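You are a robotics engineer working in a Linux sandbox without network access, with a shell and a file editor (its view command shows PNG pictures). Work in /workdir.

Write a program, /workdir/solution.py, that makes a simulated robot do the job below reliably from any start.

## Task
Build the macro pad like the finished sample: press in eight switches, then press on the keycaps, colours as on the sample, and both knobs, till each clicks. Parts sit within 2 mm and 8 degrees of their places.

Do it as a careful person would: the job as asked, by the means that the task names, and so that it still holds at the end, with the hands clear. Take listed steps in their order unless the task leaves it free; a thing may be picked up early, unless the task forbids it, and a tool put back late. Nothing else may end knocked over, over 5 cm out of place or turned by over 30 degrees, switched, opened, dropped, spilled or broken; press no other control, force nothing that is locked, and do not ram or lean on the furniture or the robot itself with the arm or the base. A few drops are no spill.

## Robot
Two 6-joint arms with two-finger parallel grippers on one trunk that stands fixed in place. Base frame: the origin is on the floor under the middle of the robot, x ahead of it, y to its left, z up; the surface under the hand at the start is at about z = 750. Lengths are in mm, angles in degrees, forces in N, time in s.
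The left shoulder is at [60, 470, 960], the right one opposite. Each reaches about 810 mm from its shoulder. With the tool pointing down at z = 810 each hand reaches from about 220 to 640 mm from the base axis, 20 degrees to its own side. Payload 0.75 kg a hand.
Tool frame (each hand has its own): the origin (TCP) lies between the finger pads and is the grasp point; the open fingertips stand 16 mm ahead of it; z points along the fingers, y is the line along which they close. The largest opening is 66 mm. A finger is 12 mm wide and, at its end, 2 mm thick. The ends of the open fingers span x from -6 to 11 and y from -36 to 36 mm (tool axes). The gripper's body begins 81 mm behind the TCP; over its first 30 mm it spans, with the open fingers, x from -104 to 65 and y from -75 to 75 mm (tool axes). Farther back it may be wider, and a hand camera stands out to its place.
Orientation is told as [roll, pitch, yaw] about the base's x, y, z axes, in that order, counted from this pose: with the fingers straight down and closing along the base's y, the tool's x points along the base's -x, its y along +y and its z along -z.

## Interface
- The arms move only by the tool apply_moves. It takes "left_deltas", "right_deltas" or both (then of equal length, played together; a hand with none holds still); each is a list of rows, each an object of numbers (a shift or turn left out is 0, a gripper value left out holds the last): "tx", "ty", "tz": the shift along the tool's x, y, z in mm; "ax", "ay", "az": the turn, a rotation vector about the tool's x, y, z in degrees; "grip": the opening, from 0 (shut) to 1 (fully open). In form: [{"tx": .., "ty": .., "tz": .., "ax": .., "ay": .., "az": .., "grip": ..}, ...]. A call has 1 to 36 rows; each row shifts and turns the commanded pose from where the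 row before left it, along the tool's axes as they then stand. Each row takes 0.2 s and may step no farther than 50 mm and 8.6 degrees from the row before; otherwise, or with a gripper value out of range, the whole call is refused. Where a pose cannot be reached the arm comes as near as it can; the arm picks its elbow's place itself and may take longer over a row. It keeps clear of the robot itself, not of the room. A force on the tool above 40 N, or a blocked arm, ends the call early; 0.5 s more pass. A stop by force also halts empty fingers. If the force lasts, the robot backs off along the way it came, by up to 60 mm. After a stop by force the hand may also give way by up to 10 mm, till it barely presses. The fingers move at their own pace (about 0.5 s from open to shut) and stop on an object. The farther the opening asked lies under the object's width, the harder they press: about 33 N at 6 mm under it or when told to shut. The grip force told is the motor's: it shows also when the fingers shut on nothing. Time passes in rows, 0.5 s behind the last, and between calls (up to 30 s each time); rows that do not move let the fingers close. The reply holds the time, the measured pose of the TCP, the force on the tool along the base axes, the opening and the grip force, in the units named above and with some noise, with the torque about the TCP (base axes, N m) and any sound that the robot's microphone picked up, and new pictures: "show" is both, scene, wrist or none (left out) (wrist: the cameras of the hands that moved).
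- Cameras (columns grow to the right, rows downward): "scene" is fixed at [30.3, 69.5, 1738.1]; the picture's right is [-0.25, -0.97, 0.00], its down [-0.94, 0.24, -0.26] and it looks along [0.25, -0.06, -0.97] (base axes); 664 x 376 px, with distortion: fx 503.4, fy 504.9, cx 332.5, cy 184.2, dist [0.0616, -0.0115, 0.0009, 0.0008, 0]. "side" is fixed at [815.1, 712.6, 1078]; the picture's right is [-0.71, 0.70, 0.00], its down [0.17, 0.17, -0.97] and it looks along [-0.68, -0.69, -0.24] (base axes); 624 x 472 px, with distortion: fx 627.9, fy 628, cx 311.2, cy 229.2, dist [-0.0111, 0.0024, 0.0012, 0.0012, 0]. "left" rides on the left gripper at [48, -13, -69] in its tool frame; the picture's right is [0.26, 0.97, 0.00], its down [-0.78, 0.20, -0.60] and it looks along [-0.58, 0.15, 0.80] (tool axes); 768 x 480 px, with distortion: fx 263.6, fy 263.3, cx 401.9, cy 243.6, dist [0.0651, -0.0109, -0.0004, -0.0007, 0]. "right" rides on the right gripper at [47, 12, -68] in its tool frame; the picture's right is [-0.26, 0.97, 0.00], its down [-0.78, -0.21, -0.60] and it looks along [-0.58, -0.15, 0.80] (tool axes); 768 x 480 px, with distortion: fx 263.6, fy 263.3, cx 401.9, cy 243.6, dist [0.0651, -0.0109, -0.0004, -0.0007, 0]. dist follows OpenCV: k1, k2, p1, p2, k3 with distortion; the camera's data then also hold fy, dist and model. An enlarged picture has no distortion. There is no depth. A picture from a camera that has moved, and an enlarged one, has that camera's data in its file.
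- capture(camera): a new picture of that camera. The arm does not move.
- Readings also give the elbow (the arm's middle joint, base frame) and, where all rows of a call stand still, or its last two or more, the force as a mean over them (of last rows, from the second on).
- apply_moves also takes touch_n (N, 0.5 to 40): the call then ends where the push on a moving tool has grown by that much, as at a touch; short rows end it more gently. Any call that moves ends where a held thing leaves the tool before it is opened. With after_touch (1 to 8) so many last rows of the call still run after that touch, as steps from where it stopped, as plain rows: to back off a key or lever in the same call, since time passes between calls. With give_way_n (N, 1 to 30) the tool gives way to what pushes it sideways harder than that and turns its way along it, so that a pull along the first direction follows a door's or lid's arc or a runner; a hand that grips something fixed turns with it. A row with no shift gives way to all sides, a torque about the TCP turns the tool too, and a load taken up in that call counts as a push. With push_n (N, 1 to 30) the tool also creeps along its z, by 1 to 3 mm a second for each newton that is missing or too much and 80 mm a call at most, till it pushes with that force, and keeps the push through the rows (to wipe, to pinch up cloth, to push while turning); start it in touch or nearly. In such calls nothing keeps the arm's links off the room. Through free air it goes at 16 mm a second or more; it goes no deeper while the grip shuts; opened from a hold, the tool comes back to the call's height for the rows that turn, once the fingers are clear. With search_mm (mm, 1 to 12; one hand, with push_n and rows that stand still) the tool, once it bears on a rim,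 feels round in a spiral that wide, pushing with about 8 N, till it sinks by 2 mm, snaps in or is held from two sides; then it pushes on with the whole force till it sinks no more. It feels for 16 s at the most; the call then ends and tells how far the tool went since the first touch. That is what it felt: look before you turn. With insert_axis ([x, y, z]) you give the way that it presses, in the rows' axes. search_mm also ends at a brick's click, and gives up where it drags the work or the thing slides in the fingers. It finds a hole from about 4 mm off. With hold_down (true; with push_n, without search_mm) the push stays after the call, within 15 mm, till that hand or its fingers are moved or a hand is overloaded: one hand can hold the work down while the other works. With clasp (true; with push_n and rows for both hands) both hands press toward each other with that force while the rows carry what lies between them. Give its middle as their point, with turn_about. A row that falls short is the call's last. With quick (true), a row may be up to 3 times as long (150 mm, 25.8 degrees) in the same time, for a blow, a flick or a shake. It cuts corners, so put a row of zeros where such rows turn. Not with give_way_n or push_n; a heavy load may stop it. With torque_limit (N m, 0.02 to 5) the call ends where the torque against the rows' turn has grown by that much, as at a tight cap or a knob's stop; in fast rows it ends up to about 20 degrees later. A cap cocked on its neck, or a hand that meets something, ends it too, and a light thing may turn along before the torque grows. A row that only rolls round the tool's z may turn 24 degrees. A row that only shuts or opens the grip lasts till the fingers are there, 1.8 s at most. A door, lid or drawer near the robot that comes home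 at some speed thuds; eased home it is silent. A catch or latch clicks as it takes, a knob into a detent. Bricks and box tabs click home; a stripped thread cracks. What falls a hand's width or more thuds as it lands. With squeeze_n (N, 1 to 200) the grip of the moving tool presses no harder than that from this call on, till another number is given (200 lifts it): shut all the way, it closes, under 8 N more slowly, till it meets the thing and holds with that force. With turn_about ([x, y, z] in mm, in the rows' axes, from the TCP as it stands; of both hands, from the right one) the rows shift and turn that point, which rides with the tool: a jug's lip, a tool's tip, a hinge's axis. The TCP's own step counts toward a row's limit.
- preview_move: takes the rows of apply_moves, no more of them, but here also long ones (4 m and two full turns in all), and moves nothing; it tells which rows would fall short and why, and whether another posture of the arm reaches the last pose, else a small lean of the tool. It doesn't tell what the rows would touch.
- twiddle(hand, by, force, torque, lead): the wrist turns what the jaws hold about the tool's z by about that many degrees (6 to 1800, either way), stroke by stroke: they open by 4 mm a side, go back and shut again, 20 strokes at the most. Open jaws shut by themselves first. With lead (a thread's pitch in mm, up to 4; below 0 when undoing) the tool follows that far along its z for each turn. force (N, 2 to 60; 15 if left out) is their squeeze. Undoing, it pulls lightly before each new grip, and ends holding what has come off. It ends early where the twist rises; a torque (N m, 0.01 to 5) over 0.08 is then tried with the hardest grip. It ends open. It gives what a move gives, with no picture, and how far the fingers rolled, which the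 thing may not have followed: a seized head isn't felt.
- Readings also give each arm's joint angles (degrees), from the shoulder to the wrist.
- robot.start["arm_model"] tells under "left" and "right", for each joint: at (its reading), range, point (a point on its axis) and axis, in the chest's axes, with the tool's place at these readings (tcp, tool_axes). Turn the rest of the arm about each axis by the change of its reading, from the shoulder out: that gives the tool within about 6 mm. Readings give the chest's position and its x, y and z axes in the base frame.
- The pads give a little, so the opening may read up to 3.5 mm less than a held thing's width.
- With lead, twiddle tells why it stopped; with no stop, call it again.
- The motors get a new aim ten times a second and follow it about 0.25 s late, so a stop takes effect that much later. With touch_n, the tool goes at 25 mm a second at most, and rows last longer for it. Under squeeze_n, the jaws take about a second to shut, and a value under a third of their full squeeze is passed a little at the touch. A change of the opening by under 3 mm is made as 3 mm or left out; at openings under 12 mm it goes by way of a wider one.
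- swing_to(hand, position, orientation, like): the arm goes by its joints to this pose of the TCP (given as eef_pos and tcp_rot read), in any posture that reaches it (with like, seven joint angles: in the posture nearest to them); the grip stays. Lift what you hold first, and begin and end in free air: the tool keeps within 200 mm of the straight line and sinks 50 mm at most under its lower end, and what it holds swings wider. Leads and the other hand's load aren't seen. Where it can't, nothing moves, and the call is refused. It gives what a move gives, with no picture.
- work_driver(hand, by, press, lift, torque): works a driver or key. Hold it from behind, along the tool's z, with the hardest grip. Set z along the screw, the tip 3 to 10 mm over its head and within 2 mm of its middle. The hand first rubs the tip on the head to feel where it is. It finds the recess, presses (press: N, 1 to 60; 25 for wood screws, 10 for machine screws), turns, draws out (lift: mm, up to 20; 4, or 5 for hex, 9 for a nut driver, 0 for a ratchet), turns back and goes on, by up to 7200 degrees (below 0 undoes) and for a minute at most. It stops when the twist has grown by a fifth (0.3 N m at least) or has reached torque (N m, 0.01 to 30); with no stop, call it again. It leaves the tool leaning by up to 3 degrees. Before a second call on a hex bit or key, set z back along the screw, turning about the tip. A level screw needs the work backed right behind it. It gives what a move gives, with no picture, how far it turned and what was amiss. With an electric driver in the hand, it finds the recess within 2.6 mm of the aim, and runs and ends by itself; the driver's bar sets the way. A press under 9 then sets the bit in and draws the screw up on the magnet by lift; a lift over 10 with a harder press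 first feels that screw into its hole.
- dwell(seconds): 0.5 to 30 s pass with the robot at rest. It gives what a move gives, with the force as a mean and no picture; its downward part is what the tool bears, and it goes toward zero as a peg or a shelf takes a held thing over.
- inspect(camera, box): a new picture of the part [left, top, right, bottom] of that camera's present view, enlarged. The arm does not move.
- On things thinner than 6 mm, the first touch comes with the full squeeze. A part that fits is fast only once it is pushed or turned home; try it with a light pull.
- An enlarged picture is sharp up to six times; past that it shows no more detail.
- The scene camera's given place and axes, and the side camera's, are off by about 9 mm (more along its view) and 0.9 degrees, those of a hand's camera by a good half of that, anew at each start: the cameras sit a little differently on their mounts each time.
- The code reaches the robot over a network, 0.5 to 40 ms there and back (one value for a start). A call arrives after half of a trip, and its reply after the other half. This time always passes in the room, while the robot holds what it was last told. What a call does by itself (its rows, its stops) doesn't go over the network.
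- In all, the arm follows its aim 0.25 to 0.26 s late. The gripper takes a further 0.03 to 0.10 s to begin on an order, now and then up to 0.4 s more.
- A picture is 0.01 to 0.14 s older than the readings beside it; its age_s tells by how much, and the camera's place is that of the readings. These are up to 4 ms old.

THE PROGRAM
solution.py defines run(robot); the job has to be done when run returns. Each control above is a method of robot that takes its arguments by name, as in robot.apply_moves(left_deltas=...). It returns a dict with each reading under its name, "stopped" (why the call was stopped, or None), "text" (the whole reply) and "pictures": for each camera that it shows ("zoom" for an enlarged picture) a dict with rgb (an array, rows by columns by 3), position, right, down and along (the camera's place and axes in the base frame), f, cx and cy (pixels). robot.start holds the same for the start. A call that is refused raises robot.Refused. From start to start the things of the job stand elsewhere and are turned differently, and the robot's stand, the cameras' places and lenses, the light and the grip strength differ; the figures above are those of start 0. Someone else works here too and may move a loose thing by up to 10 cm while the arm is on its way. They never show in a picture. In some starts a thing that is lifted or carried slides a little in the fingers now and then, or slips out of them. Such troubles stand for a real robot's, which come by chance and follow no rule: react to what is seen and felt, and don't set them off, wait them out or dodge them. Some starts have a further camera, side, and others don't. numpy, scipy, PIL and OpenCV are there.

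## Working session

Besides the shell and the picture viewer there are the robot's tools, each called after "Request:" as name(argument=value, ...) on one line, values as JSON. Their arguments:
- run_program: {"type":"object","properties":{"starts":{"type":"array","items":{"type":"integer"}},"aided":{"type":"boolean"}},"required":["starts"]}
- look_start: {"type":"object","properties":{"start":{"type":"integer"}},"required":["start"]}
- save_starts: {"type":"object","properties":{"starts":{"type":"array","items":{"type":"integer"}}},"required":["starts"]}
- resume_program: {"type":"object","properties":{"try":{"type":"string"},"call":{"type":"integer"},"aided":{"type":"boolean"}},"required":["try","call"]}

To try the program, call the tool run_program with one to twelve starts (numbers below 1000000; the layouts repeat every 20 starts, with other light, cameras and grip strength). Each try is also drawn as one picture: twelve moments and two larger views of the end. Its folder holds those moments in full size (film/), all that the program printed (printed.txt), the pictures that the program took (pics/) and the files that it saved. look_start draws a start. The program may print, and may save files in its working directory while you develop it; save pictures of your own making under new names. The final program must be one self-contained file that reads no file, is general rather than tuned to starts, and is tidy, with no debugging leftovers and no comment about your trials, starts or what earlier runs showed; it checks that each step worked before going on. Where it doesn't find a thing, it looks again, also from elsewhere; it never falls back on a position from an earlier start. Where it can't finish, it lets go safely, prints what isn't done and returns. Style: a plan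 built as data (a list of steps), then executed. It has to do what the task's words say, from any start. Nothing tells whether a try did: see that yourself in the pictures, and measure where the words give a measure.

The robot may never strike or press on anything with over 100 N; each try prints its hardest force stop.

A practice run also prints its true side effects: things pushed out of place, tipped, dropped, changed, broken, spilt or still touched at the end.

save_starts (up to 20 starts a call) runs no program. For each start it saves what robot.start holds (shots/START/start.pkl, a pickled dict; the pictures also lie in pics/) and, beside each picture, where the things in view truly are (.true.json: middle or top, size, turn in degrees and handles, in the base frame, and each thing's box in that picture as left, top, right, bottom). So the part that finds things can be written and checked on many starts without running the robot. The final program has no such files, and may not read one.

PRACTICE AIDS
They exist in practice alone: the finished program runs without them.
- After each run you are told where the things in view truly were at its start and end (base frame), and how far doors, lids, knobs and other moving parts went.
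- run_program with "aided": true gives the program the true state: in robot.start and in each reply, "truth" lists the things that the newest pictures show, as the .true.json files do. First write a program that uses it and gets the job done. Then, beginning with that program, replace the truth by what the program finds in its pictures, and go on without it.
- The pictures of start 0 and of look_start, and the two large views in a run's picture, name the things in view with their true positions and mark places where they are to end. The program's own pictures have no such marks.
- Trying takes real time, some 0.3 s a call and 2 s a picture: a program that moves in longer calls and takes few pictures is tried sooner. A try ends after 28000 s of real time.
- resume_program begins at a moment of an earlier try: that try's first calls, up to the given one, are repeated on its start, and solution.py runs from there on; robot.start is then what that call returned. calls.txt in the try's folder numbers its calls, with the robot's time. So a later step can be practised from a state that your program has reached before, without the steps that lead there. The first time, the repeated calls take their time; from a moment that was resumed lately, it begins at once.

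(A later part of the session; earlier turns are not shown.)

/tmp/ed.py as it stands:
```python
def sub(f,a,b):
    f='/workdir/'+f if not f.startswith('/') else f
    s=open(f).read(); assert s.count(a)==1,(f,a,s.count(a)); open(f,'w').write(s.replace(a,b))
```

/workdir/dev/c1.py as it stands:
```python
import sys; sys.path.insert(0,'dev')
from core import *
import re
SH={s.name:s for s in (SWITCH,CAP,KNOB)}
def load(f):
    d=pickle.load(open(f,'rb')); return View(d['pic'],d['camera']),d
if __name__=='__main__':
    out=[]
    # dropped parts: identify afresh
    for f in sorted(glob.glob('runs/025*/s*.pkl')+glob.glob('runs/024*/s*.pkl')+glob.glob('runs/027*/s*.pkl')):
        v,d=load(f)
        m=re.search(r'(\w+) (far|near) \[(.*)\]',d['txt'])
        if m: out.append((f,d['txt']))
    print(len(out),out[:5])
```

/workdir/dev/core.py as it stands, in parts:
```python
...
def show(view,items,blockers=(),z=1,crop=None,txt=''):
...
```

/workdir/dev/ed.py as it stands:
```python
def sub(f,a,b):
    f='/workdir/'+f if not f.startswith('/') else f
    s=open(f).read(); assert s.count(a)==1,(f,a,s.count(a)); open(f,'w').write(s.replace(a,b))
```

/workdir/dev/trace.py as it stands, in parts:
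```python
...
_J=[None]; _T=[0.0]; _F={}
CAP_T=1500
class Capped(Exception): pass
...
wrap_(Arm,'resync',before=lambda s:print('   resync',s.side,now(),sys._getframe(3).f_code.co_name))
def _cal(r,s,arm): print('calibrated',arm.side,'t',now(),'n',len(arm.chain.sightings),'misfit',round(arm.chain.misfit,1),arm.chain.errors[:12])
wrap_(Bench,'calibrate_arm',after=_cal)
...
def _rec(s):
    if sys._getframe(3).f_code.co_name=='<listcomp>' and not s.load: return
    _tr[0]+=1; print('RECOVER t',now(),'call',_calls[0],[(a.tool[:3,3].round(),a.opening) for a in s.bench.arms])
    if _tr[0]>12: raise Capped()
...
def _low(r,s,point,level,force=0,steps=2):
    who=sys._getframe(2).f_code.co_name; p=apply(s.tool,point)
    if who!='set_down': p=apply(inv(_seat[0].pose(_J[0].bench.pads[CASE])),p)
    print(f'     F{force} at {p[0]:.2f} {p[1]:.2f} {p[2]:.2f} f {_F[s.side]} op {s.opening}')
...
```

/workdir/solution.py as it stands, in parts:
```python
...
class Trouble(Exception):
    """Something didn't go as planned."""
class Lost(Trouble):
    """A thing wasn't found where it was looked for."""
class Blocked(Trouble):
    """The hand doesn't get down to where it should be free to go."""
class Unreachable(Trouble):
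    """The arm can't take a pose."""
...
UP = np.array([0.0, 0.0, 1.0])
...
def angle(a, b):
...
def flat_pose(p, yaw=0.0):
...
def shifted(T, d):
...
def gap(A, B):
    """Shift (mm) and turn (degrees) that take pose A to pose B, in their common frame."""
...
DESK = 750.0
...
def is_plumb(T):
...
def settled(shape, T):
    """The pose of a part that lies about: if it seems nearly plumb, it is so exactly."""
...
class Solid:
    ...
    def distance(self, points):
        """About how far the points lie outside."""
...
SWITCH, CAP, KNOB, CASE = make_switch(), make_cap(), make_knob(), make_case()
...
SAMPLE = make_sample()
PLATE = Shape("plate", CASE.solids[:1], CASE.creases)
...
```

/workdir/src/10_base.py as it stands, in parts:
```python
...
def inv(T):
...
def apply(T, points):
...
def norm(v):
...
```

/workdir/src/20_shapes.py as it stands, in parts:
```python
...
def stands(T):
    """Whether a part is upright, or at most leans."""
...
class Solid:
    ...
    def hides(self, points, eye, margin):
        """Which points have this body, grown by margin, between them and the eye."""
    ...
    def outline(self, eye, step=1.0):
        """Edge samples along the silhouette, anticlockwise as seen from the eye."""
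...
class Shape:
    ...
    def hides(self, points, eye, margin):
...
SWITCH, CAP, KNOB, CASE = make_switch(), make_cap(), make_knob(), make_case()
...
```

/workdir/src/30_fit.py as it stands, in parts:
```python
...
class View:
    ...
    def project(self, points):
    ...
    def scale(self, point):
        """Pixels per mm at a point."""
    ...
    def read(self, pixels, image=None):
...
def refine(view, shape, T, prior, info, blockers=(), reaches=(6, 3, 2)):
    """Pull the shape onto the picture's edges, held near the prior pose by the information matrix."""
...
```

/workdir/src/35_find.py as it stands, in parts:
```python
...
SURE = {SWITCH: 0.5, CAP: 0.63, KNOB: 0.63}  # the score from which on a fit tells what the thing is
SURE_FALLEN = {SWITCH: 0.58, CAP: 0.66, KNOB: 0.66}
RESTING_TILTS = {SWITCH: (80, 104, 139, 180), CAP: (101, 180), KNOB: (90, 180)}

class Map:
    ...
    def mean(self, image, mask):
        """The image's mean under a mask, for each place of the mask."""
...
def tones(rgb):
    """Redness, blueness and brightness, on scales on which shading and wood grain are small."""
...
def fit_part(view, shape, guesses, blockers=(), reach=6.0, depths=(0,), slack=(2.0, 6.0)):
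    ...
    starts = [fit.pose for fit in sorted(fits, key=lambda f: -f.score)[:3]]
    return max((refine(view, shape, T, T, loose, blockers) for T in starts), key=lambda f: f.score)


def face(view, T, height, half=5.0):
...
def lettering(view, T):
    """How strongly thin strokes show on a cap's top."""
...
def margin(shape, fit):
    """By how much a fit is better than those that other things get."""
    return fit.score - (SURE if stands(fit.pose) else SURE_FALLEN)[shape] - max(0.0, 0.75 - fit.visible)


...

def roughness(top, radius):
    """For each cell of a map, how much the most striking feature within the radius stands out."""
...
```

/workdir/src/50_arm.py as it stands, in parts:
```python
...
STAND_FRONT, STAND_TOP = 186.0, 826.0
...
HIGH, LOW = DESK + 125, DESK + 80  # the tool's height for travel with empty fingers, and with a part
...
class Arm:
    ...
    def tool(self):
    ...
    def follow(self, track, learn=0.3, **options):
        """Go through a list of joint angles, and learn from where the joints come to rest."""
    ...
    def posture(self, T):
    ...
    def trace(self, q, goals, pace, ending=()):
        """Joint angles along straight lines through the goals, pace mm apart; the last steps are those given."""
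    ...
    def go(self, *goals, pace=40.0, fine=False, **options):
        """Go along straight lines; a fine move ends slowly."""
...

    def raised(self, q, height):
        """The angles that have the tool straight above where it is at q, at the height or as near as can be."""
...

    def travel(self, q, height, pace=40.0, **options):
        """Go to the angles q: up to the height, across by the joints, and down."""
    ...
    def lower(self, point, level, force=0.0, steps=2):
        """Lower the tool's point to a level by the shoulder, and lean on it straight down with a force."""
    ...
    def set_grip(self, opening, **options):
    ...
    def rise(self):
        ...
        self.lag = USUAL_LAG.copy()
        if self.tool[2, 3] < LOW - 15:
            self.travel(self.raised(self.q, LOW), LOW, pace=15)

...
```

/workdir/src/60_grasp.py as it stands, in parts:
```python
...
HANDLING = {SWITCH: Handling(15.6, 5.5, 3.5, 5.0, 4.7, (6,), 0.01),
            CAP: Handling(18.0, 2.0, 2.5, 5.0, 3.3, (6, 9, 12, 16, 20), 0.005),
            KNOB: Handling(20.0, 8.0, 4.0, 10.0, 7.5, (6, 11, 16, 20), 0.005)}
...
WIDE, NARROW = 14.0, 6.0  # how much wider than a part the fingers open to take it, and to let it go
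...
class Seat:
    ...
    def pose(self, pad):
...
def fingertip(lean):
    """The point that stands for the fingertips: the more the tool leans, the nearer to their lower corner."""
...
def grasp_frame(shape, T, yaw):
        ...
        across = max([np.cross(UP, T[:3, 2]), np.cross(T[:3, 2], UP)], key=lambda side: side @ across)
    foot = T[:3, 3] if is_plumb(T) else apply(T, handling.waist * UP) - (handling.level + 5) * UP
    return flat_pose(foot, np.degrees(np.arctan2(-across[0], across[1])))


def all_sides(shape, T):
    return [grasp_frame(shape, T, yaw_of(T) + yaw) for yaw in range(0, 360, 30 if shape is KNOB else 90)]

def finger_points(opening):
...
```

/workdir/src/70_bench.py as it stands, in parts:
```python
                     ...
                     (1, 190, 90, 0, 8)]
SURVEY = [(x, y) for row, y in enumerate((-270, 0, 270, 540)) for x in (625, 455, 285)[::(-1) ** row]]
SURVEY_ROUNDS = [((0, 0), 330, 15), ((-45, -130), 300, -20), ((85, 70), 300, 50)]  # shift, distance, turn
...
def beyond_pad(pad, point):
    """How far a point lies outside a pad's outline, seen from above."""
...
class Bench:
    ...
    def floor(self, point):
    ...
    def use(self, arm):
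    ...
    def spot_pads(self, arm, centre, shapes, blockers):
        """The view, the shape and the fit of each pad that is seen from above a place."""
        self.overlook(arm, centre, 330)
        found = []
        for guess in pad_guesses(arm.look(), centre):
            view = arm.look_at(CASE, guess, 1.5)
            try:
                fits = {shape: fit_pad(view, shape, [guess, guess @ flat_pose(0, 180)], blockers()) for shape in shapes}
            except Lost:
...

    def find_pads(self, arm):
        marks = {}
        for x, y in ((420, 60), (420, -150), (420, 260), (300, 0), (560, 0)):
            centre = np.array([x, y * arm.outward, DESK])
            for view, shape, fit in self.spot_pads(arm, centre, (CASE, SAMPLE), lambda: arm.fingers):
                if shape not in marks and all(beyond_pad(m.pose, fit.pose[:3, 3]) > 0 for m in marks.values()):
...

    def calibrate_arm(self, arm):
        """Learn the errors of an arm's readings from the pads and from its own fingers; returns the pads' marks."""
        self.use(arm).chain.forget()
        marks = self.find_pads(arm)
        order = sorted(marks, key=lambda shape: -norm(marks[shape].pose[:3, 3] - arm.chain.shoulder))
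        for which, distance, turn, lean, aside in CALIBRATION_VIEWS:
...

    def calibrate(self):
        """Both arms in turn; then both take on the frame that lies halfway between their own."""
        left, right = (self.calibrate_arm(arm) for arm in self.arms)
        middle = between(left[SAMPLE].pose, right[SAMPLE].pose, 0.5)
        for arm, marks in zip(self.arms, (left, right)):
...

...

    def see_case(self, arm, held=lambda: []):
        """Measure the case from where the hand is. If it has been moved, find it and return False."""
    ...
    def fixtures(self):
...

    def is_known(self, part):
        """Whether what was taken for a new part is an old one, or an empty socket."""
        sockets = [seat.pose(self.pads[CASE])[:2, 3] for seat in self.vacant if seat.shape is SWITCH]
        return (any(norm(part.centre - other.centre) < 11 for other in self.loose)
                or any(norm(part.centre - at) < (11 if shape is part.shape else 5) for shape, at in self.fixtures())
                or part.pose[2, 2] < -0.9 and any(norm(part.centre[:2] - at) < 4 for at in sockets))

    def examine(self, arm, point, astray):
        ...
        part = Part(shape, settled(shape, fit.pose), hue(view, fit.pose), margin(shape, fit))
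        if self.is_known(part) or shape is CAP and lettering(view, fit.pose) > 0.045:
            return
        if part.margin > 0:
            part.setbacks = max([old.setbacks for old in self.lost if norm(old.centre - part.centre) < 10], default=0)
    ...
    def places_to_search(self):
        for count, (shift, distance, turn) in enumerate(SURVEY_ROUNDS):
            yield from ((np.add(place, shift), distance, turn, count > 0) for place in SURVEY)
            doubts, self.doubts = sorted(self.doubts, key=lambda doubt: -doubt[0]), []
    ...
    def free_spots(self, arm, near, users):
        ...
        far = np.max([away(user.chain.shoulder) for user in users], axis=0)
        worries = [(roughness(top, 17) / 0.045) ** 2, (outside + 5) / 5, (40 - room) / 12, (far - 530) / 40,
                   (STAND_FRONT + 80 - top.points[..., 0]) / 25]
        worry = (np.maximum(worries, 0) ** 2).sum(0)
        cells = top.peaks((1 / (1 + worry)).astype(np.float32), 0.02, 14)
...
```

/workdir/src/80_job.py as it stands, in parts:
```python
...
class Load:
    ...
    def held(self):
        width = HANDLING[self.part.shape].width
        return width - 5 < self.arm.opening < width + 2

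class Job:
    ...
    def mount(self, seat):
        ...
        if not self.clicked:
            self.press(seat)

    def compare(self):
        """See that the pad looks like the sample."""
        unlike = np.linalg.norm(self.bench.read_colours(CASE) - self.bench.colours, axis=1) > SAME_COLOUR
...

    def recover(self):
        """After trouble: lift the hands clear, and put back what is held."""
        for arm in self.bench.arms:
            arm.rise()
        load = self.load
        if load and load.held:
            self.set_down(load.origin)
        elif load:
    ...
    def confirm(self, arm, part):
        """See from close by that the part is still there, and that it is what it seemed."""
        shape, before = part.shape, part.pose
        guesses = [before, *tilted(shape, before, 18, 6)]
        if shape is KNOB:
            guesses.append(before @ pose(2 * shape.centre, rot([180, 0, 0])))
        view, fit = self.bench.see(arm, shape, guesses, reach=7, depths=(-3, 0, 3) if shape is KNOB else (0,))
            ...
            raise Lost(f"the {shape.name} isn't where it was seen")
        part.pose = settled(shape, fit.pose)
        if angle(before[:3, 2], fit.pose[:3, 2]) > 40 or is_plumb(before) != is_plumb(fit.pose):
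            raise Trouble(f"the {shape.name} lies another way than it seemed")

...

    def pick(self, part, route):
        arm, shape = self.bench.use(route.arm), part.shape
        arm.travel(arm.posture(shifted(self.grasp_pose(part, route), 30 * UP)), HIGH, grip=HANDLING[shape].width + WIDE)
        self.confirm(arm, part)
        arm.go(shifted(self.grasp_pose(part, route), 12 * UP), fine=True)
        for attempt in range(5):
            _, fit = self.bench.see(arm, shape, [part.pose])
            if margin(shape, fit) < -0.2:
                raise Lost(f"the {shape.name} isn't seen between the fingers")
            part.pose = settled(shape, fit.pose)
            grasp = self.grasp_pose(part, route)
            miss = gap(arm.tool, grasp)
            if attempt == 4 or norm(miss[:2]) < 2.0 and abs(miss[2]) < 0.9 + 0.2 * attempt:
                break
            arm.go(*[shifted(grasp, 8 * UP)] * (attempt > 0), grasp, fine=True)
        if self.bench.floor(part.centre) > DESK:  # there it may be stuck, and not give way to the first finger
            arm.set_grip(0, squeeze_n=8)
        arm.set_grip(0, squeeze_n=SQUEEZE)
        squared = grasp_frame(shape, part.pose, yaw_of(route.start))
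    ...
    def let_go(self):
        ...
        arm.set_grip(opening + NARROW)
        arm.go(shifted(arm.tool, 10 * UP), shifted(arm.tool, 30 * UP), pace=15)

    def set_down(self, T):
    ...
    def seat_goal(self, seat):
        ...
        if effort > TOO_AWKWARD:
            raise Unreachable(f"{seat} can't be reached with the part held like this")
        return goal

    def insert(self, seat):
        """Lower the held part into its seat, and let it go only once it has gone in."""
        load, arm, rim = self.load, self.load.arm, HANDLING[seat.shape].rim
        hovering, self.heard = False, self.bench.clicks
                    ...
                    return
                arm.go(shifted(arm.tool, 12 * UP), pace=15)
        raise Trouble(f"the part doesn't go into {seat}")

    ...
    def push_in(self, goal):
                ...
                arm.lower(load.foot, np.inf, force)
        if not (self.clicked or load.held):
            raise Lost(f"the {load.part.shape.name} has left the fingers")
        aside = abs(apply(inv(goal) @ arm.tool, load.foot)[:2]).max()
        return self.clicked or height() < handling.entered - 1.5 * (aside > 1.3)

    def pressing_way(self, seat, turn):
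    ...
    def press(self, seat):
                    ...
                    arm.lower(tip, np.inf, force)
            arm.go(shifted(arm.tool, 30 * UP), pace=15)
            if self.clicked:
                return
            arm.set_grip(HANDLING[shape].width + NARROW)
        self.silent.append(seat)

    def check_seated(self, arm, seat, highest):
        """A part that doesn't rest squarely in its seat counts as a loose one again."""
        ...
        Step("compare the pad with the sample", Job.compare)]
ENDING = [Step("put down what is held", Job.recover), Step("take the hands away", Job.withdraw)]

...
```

View /workdir/dev/o.png

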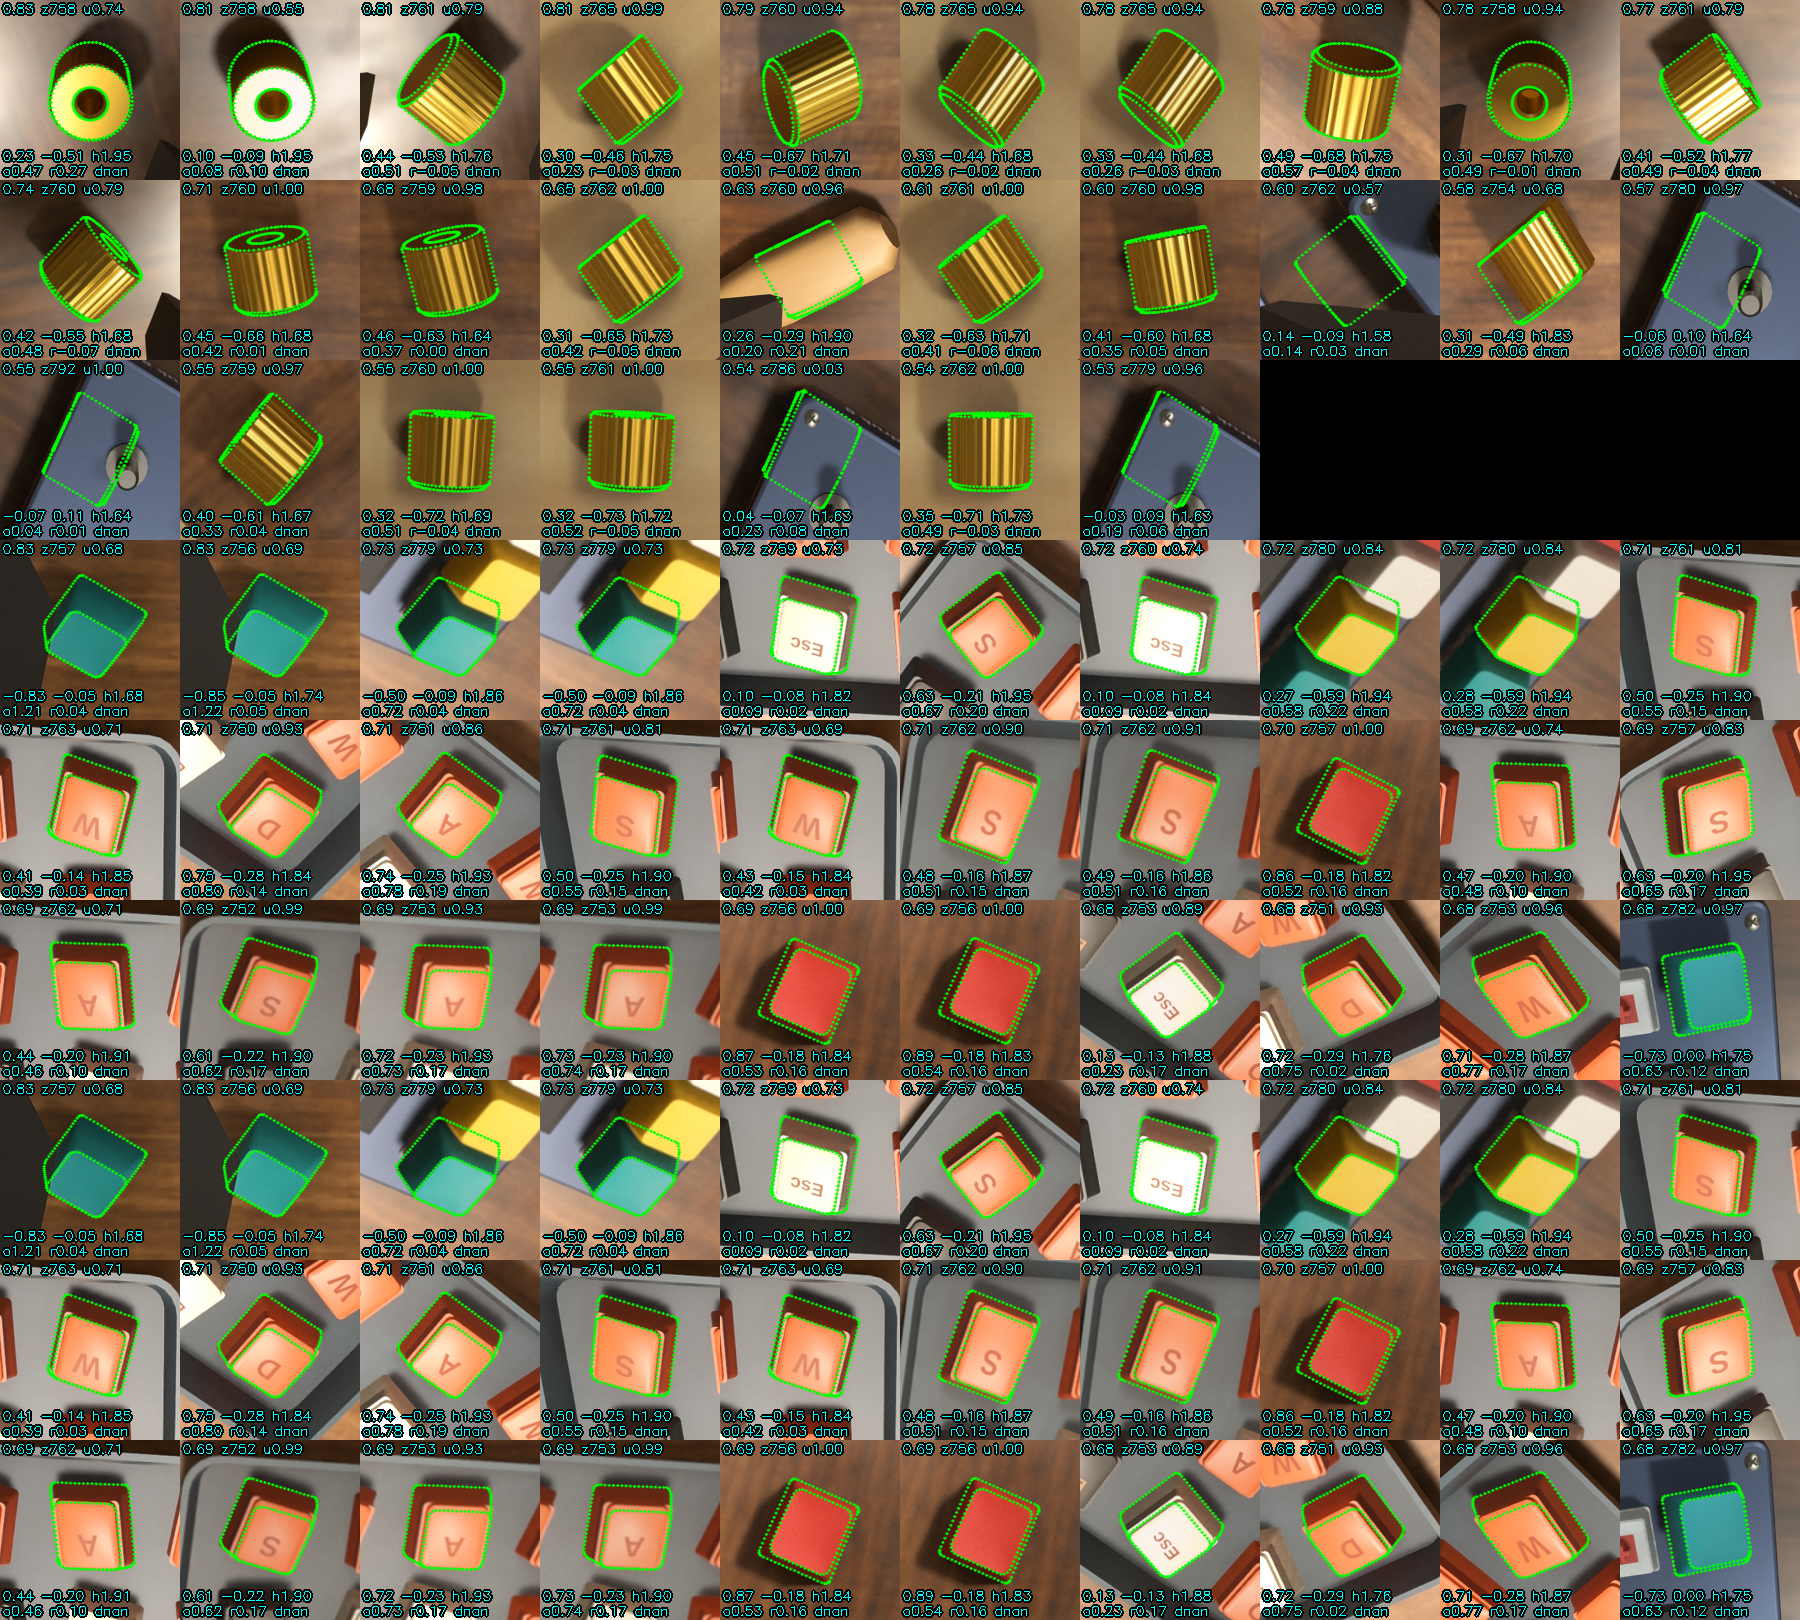

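```bash
cd /workdir; cp -r src dev/src_031; cat > /tmp/e.py <<'E'
from ed import sub
f='src/35_find.py'
sub(f,'''SURE_FALLEN = {SWITCH: 0.58, CAP: 0.66, KNOB: 0.66}
''','''SURE_FALLEN = 0.52
''')
sub(f,'''    return max((refine(view, shape, T, T, loose, blockers) for T in starts), key=lambda f: f.score)

''','''    fit = max((refine(view, shape, T, T, loose, blockers) for T in starts), key=lambda f: f.score)
    if not stands(fit.pose):
        fit.score -= min(0.2, discord(view, shape, fit.pose))
    return fit


def tints(view, T, solid, grow, others=()):
    """The tones along a body's outline, drawn in or out by a factor, where the other bodies don't hide it."""
    middle, eye = solid.corners.mean(0), apply(inv(T), view.eye)
    points = middle + grow * (solid.outline(eye, 2.0)[:, :3] - middle)
    seen = ~np.any([np.zeros(len(points), bool)] + [other.hides(points, eye, 0) for other in others], axis=0)
    return tones(view.read(view.project(apply(T, points))[None], view.rgb)[0])[seen]


def discord(view, shape, T):
    """How badly the colours suit a fallen part, whose few edges are easily met by chance."""
    if shape is SWITCH:
        base, flange, top = shape.solids[:3]
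        black, white = tints(view, T, base, 0.7, [flange, top]), tints(view, T, top, 0.75, [base, flange])
        faults = [np.median(black[:, 2]) - 1.45] if len(black) > 5 else []
        if len(white) > 5:
            faults += [1.75 - np.percentile(white[:, 2], 75), norm(np.median(white[:, :2], axis=0)) - 0.17]
    else:
        inside, outside = tints(view, T, shape.hull, 0.6), tints(view, T, shape.hull, 1.4)
        own = np.r_[np.median(inside[:, :2], axis=0), np.percentile(inside[:, 2], 75)]
        contrast = np.percentile(np.linalg.norm(outside - own, axis=1), 30)
        faults = [own[1] + 0.42] if shape is KNOB else [2 * (0.15 - contrast), 1.8 - own[2] - 0.3 * norm(own[:2])]
    return np.maximum(faults, 0).sum()

''')
sub(f,'''(SURE if stands(fit.pose) else SURE_FALLEN)[shape]''','''(SURE[shape] if stands(fit.pose) else SURE_FALLEN)''')
E
PYTHONPATH=dev python3 /tmp/e.py; cat > dev/c4.py <<'E'
import sys; sys.path.insert(0,'dev')
from c1 import *
ids=pickle.load(open('dev/ids.pkl','rb')); R=[]
for f,n,T,sc,vis in ids:
    if stands(T): continue
    v,d=load(f); sh=SH[n]; p=min(.2,discord(v,sh,T)); R.append((sc-p,sc,p,f,n,T,v))
R=sorted(R,key=lambda r:-r[0])[:70]; ims=[]
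for s,sc,p,f,n,T,v in R:
    im=show(v,[(SH[n],T)],z=3.5/v.scale(T[:3,3]),crop=70,txt=f'{s:.2f} p{p:.2f}'); ims.append(cv2.resize(im,(140,140)))
cv2.imwrite('dev/o.png',np.vstack([np.hstack(ims[i:i+10]) for i in range(0,len(ims),10)]))
E
python3 dev/c4.py
```

```text
(no output)
```

View /workdir/dev/o.png

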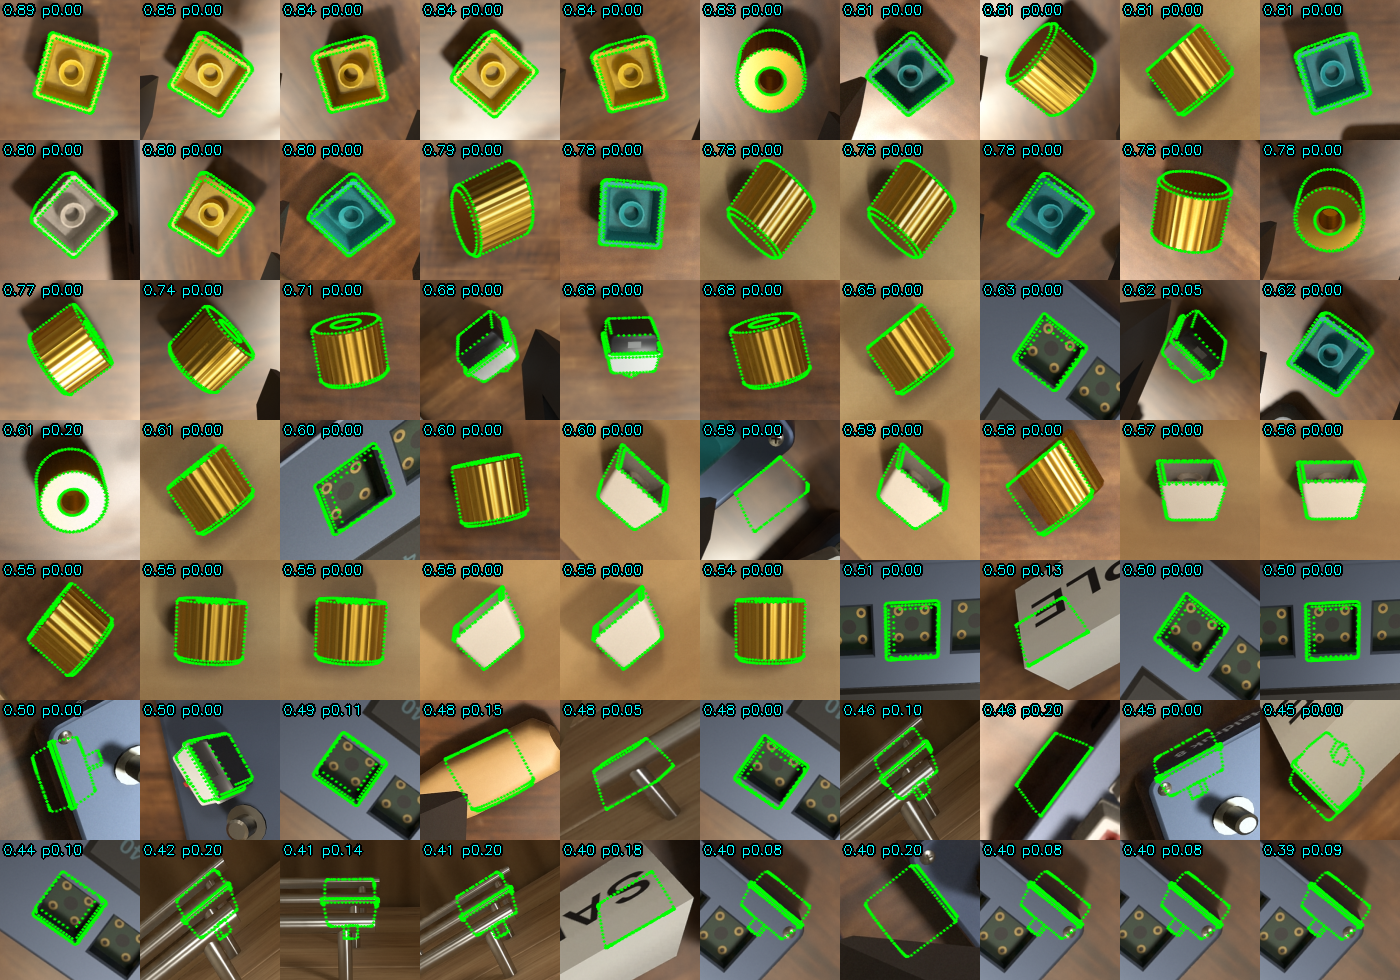

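```bash
cd /workdir; cat > /tmp/e.py <<'E'
from ed import sub
f='src/35_find.py'
sub(f,'''def roughness(top, radius):''','''def oddness(top, radius):
    """For each cell of a map, how much the colour within the radius differs from the prevailing one."""
    tone = cv2.GaussianBlur(tones(top.rgb)[..., :2], (0, 0), 0.5 * radius * top.scale)
    return np.linalg.norm(tone - np.median(tone[top.valid], axis=0), axis=-1)


def roughness(top, radius):''')

f='src/50_arm.py'
sub(f,'''    def raised(self, q, height):''','''    def lift(self, height):
        """Rise from a tight place. The joints first take up their friction, so that they start together."""
        track = self.trace(self.q, [shifted(self.tool, 5 * UP), shifted(self.tool, height * UP)], 15, (5,))
        self.follow([self.q + np.clip(track[0] - self.q, -0.05, 0.05), *track], 0.25)

    def raised(self, q, height):''')
sub(f,'''        if self.tool[2, 3] < LOW - 15:
''','''        if self.tool[2, 3] < LOW - 15:
''')

f='src/60_grasp.py'
sub(f,'''    foot = T[:3, 3] if is_plumb(T) else apply(T, handling.waist * UP) - (handling.level + 5) * UP
    return flat_pose(foot, np.degrees(np.arctan2(-across[0], across[1])))
''','''    foot = T[:3, 3] if is_plumb(T) else apply(T, handling.waist * UP) - (handling.level + 5) * UP
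    if stands(T):  # the fingertips stay above what it leans on
        prop = apply(T, shape.corners[shape.corners[:, 2] < 0.1])[:, 2].max()
        foot = np.r_[foot[:2], max(foot[2], prop - handling.level)]
    return flat_pose(foot, np.degrees(np.arctan2(-across[0], across[1])))
''')

f='src/70_bench.py'
sub(f,'''SURVEY = [''','''PAD_PLACES = [(x, y) for x in (420, 290, 550) for y in (60, -150, 260)]  # y counts toward the arm's own side
SURVEY = [''')
sub(f,'''        self.overlook(arm, centre, 330)
        found = []
''','''        try:
            self.overlook(arm, centre, 330)
        except Unreachable:
            return []
        found = []
''')
sub(f,'''    def find_pads(self, arm):
        marks = {}
        for x, y in ((420, 60), (420, -150), (420, 260), (300, 0), (560, 0)):
            centre = np.array([x, y * arm.outward, DESK])
''','''    def find_pads(self, arm, hints):
        marks = {}
        for centre in [*hints, *(np.array([x, y * arm.outward, DESK]) for x, y in PAD_PLACES)]:
''')
sub(f,'''    def calibrate_arm(self, arm):''','''    def calibrate_arm(self, arm, hints=()):''')
sub(f,'''self.find_pads(arm)
''','''self.find_pads(arm, hints)
''')
sub(f,'''        left, right = (self.calibrate_arm(arm) for arm in self.arms)
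''','''        left = self.calibrate_arm(self.arms[0])
        right = self.calibrate_arm(self.arms[1], [left[shape].pose[:3, 3] for shape in (SAMPLE, CASE)])
''')
sub(f,'''    def see_case(self, arm, held=lambda: []):''','''    def check_pads(self):
        """See whether the pads have been moved, lest their parts be taken for loose ones."""
        for shape in self.pads:
            with contextlib.suppress(Lost):
                self.find_pad_again(self.nearest_arm(self.pads[CASE][:3, 3]), shape)

    def see_case(self, arm, held=lambda: []):''')
sub(f,'''    def is_known(self, part):
        """Whether what was taken for a new part is an old one, or an empty socket."""
        sockets = [seat.pose(self.pads[CASE])[:2, 3] for seat in self.vacant if seat.shape is SWITCH]
        return (any(norm(part.centre - other.centre) < 11 for other in self.loose)
                or any(norm(part.centre - at) < (11 if shape is part.shape else 5) for shape, at in self.fixtures())
                or part.pose[2, 2] < -0.9 and any(norm(part.centre[:2] - at) < 4 for at in sockets))
''','''    def belongs_to_pad(self, part):
        """Whether what was taken for a loose part is a mounted one, an empty socket or a pad's wall."""
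        sockets = [seat.pose(self.pads[CASE])[:2, 3] for seat in self.vacant if seat.shape is SWITCH]
        return (any(norm(part.centre - at) < (11 if shape is part.shape else 5) for shape, at in self.fixtures())
                or part.pose[2, 2] < -0.6 and any(norm(part.centre[:2] - at) < 4 for at in sockets)
                or any(PLATE.hull.distance(apply(inv(pad), part.centre)) < (-4 if stands(part.pose) else 3)
                       for pad in self.pads.values()))

    def vet(self, part):
        """Make sure, from close by, that a part is free to be taken."""
        for seat in self.vacant:
            off = apply(inv(seat.pose(self.pads[CASE])), part.pose[:3, 3])
            if self.suits(part, seat) and is_plumb(part.pose) and norm(off[:2]) < 2.5 and abs(off[2]) < 3.5:
                self.loose.remove(part)
                self.filled[seat] = part
                raise Trouble(f"a part has dropped into {seat}")
        aloft = apply(part.pose, part.shape.corners)[:, 2].min() > self.floor(part.centre) + 11
        if self.belongs_to_pad(part) or aloft and part.setbacks < 2:
            self.lose(part, part.centre)
            raise Lost(f"the {part.shape.name} doesn't seem to be a loose one")
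''')
sub(f,'''        if self.is_known(part) or shape is CAP and lettering(view, fit.pose) > 0.045:
            return
''','''        known = any(norm(part.centre - other.centre) < 11 for other in self.loose)
        if known or self.belongs_to_pad(part) or shape is CAP and lettering(view, fit.pose) > 0.045:
            return
''')
sub(f,'''distance, turn, count > 0) for place in SURVEY)''','''distance, turn, count > (not self.lost)) for place in SURVEY)''')
sub(f,'''        worries = [(roughness(top, 17) / 0.045) ** 2, (outside + 5) / 5, (40 - room) / 12, (far - 530) / 40,
                   (STAND_FRONT + 80 - top.points[..., 0]) / 25]
''','''        worries = [(roughness(top, 17) / 0.045) ** 2, (oddness(top, 17) - 0.07) / 0.035, (outside + 5) / 5,
                   (40 - room) / 12, (far - 530) / 40, (STAND_FRONT + 80 - top.points[..., 0]) / 25, away(centre) / 300]
''')

f='src/80_job.py'
sub(f,'''        return width - 5 < self.arm.opening < width + 2''','''        return width - 3.5 < self.arm.opening < width + 2''')
sub(f,'''            self.press(seat)

''','''            self.press(seat)
        self.heard = self.bench.clicks

''')
sub(f,'''    def recover(self):
        """After trouble: lift the hands clear, and put back what is held."""
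''','''    def recover(self):
        self.put_back()
        self.bench.check_pads()

    def put_back(self):
        """Lift the hands clear, and put back what is held."""
''')
sub(f,'''Job.recover), Step("take''','''Job.put_back), Step("take''')
sub(f,'''        shape, before = part.shape, part.pose
        guesses''','''        shape, before = part.shape, part.pose
        if beyond_pad(self.bench.pads[CASE], part.centre) < 0 and not self.bench.see_case(arm):
            raise Lost("the case has been moved")
        guesses''')
sub(f,'''        part.pose = settled(shape, fit.pose)
        if angle(before''','''        part.pose = settled(shape, fit.pose)
        self.bench.vet(part)
        if angle(before''')
sub(f,'''    def pick(self, part, route):
        arm, shape = self.bench.use(route.arm), part.shape
        arm.travel(arm.posture(shifted(self.grasp_pose(part, route), 30 * UP)), HIGH, grip=HANDLING[shape].width + WIDE)
        self.confirm(arm, part)
        arm.go(shifted(self.grasp_pose(part, route), 12 * UP), fine=True)
        for attempt in range(5):
            _, fit = self.bench.see(arm, shape, [part.pose])
            if margin(shape, fit) < -0.2:
                raise Lost(f"the {shape.name} isn't seen between the fingers")
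            part.pose = settled(shape, fit.pose)
            grasp = self.grasp_pose(part, route)
            miss = gap(arm.tool, grasp)
            if attempt == 4 or norm(miss[:2]) < 2.0 and abs(miss[2]) < 0.9 + 0.2 * attempt:
                break
            arm.go(*[shifted(grasp, 8 * UP)] * (attempt > 0), grasp, fine=True)
        if self.bench.floor(part.centre) > DESK:  # there it may be stuck, and not give way to the first finger
            arm.set_grip(0, squeeze_n=8)
''','''    def straddle(self, part, route):
        """Lower the open fingers around a part."""
        arm, shape, tip = route.arm, part.shape, fingertip(route.lean)
        arm.go(shifted(self.grasp_pose(part, route), 12 * UP), fine=True)
        for attempt in range(4):
            _, fit = self.bench.see(arm, shape, [part.pose])
            if margin(shape, fit) < -0.2:
                raise Lost(f"the {shape.name} isn't seen between the fingers")
            part.pose = settled(shape, fit.pose)
            self.bench.vet(part)
            grasp = self.grasp_pose(part, route)
            miss = apply(grasp, tip) - apply(arm.tool, tip)
            if norm(miss[:2]) < 1.2 + 0.6 * attempt and abs(miss[2]) < 0.3 + 0.6 * attempt:
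                return
            if attempt:
                arm.lift(10)
            self.descend(arm, grasp, tip, 0, 1.0)
            for above in (1.2, 0.2):
                arm.lower(tip, apply(grasp, tip)[2] + above)
        raise Blocked(f"the fingers don't get down around the {shape.name}")

    def pick(self, part, route):
        arm, shape = self.bench.use(route.arm), part.shape
        arm.travel(arm.posture(shifted(self.grasp_pose(part, route), 30 * UP)), HIGH, grip=HANDLING[shape].width + WIDE)
        self.confirm(arm, part)
        self.straddle(part, route)
        if not is_plumb(part.pose) or self.bench.floor(part.centre) > DESK:  # it may not give way to the first finger
            arm.set_grip(0, squeeze_n=8)
''')
sub(f,'''        arm.go(shifted(arm.tool, 10 * UP), shifted(arm.tool, 30 * UP), pace=15)
''','''        arm.lift(30)
''')
sub(f,'''            raise Unreachable(f"{seat} can't be reached with the part held like this")
        return goal
''','''            raise Unreachable(f"{seat} can't be reached with the part held like this")
        tips = apply(inv(self.bench.pads[CASE]) @ goal @ inv(load.pose), finger_points(load.arm.opening))
        if tips[:, 2].min() + HANDLING[seat.shape].entered < 1:
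            raise Trouble("the part sits too deep in the fingers")
        return goal
''')
sub(f,'''                arm.go(shifted(arm.tool, 12 * UP), pace=15)
''','''                arm.lift(12)
''')
sub(f,'''        if not (self.clicked or load.held):
            raise Lost(f"the {load.part.shape.name} has left the fingers")
        aside = abs(apply(inv(goal) @ arm.tool, load.foot)[:2]).max()
        return self.clicked or height() < handling.entered - 1.5 * (aside > 1.3)
''','''        if self.clicked:
            return True
        self.see_load()
        landed = inv(goal) @ arm.tool @ load.pose
        return is_plumb(landed) and height() < handling.entered - 1.5 * (abs(landed[:2, 3]).max() > 1.3)
''')
sub(f,'''            arm.go(shifted(arm.tool, 30 * UP), pace=15)
''','''            arm.lift(30)
''')

f='dev/trace.py'
sub(f,'''def _cal(r,s,arm):''','''def _cal(r,s,arm,*a):''')
sub(f,'''    if sys._getframe(3).f_code.co_name=='<listcomp>' and not s.load: return
''','')
sub(f,'''    if who!='set_down': p=''','''    if who=='straddle': print(f'     sank {p[2]-level:.2f}'); return
    if who!='set_down': p=''')
sub(f,'''CAP_T=1500''','''CAP_T=1700''')
E
PYTHONPATH=dev python3 /tmp/e.py; python3 dev/build.py dev/dbg.py dev/trace.py; python3 -c "
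import ast;ast.parse(open('/workdir/solution.py').read())"; awk 'length>120' src/*; python3 -m pyflakes solution.py 2>/dev/null | head; cat dev/ed.py; grep -n "sub_\|is_known" -r src dev/trace.py
```

```text
def sub(f,a,b):
    f='/workdir/'+f if not f.startswith('/') else f
    s=open(f).read(); assert s.count(a)==1,(f,a,s.count(a)); open(f,'w').write(s.replace(a,b))
```

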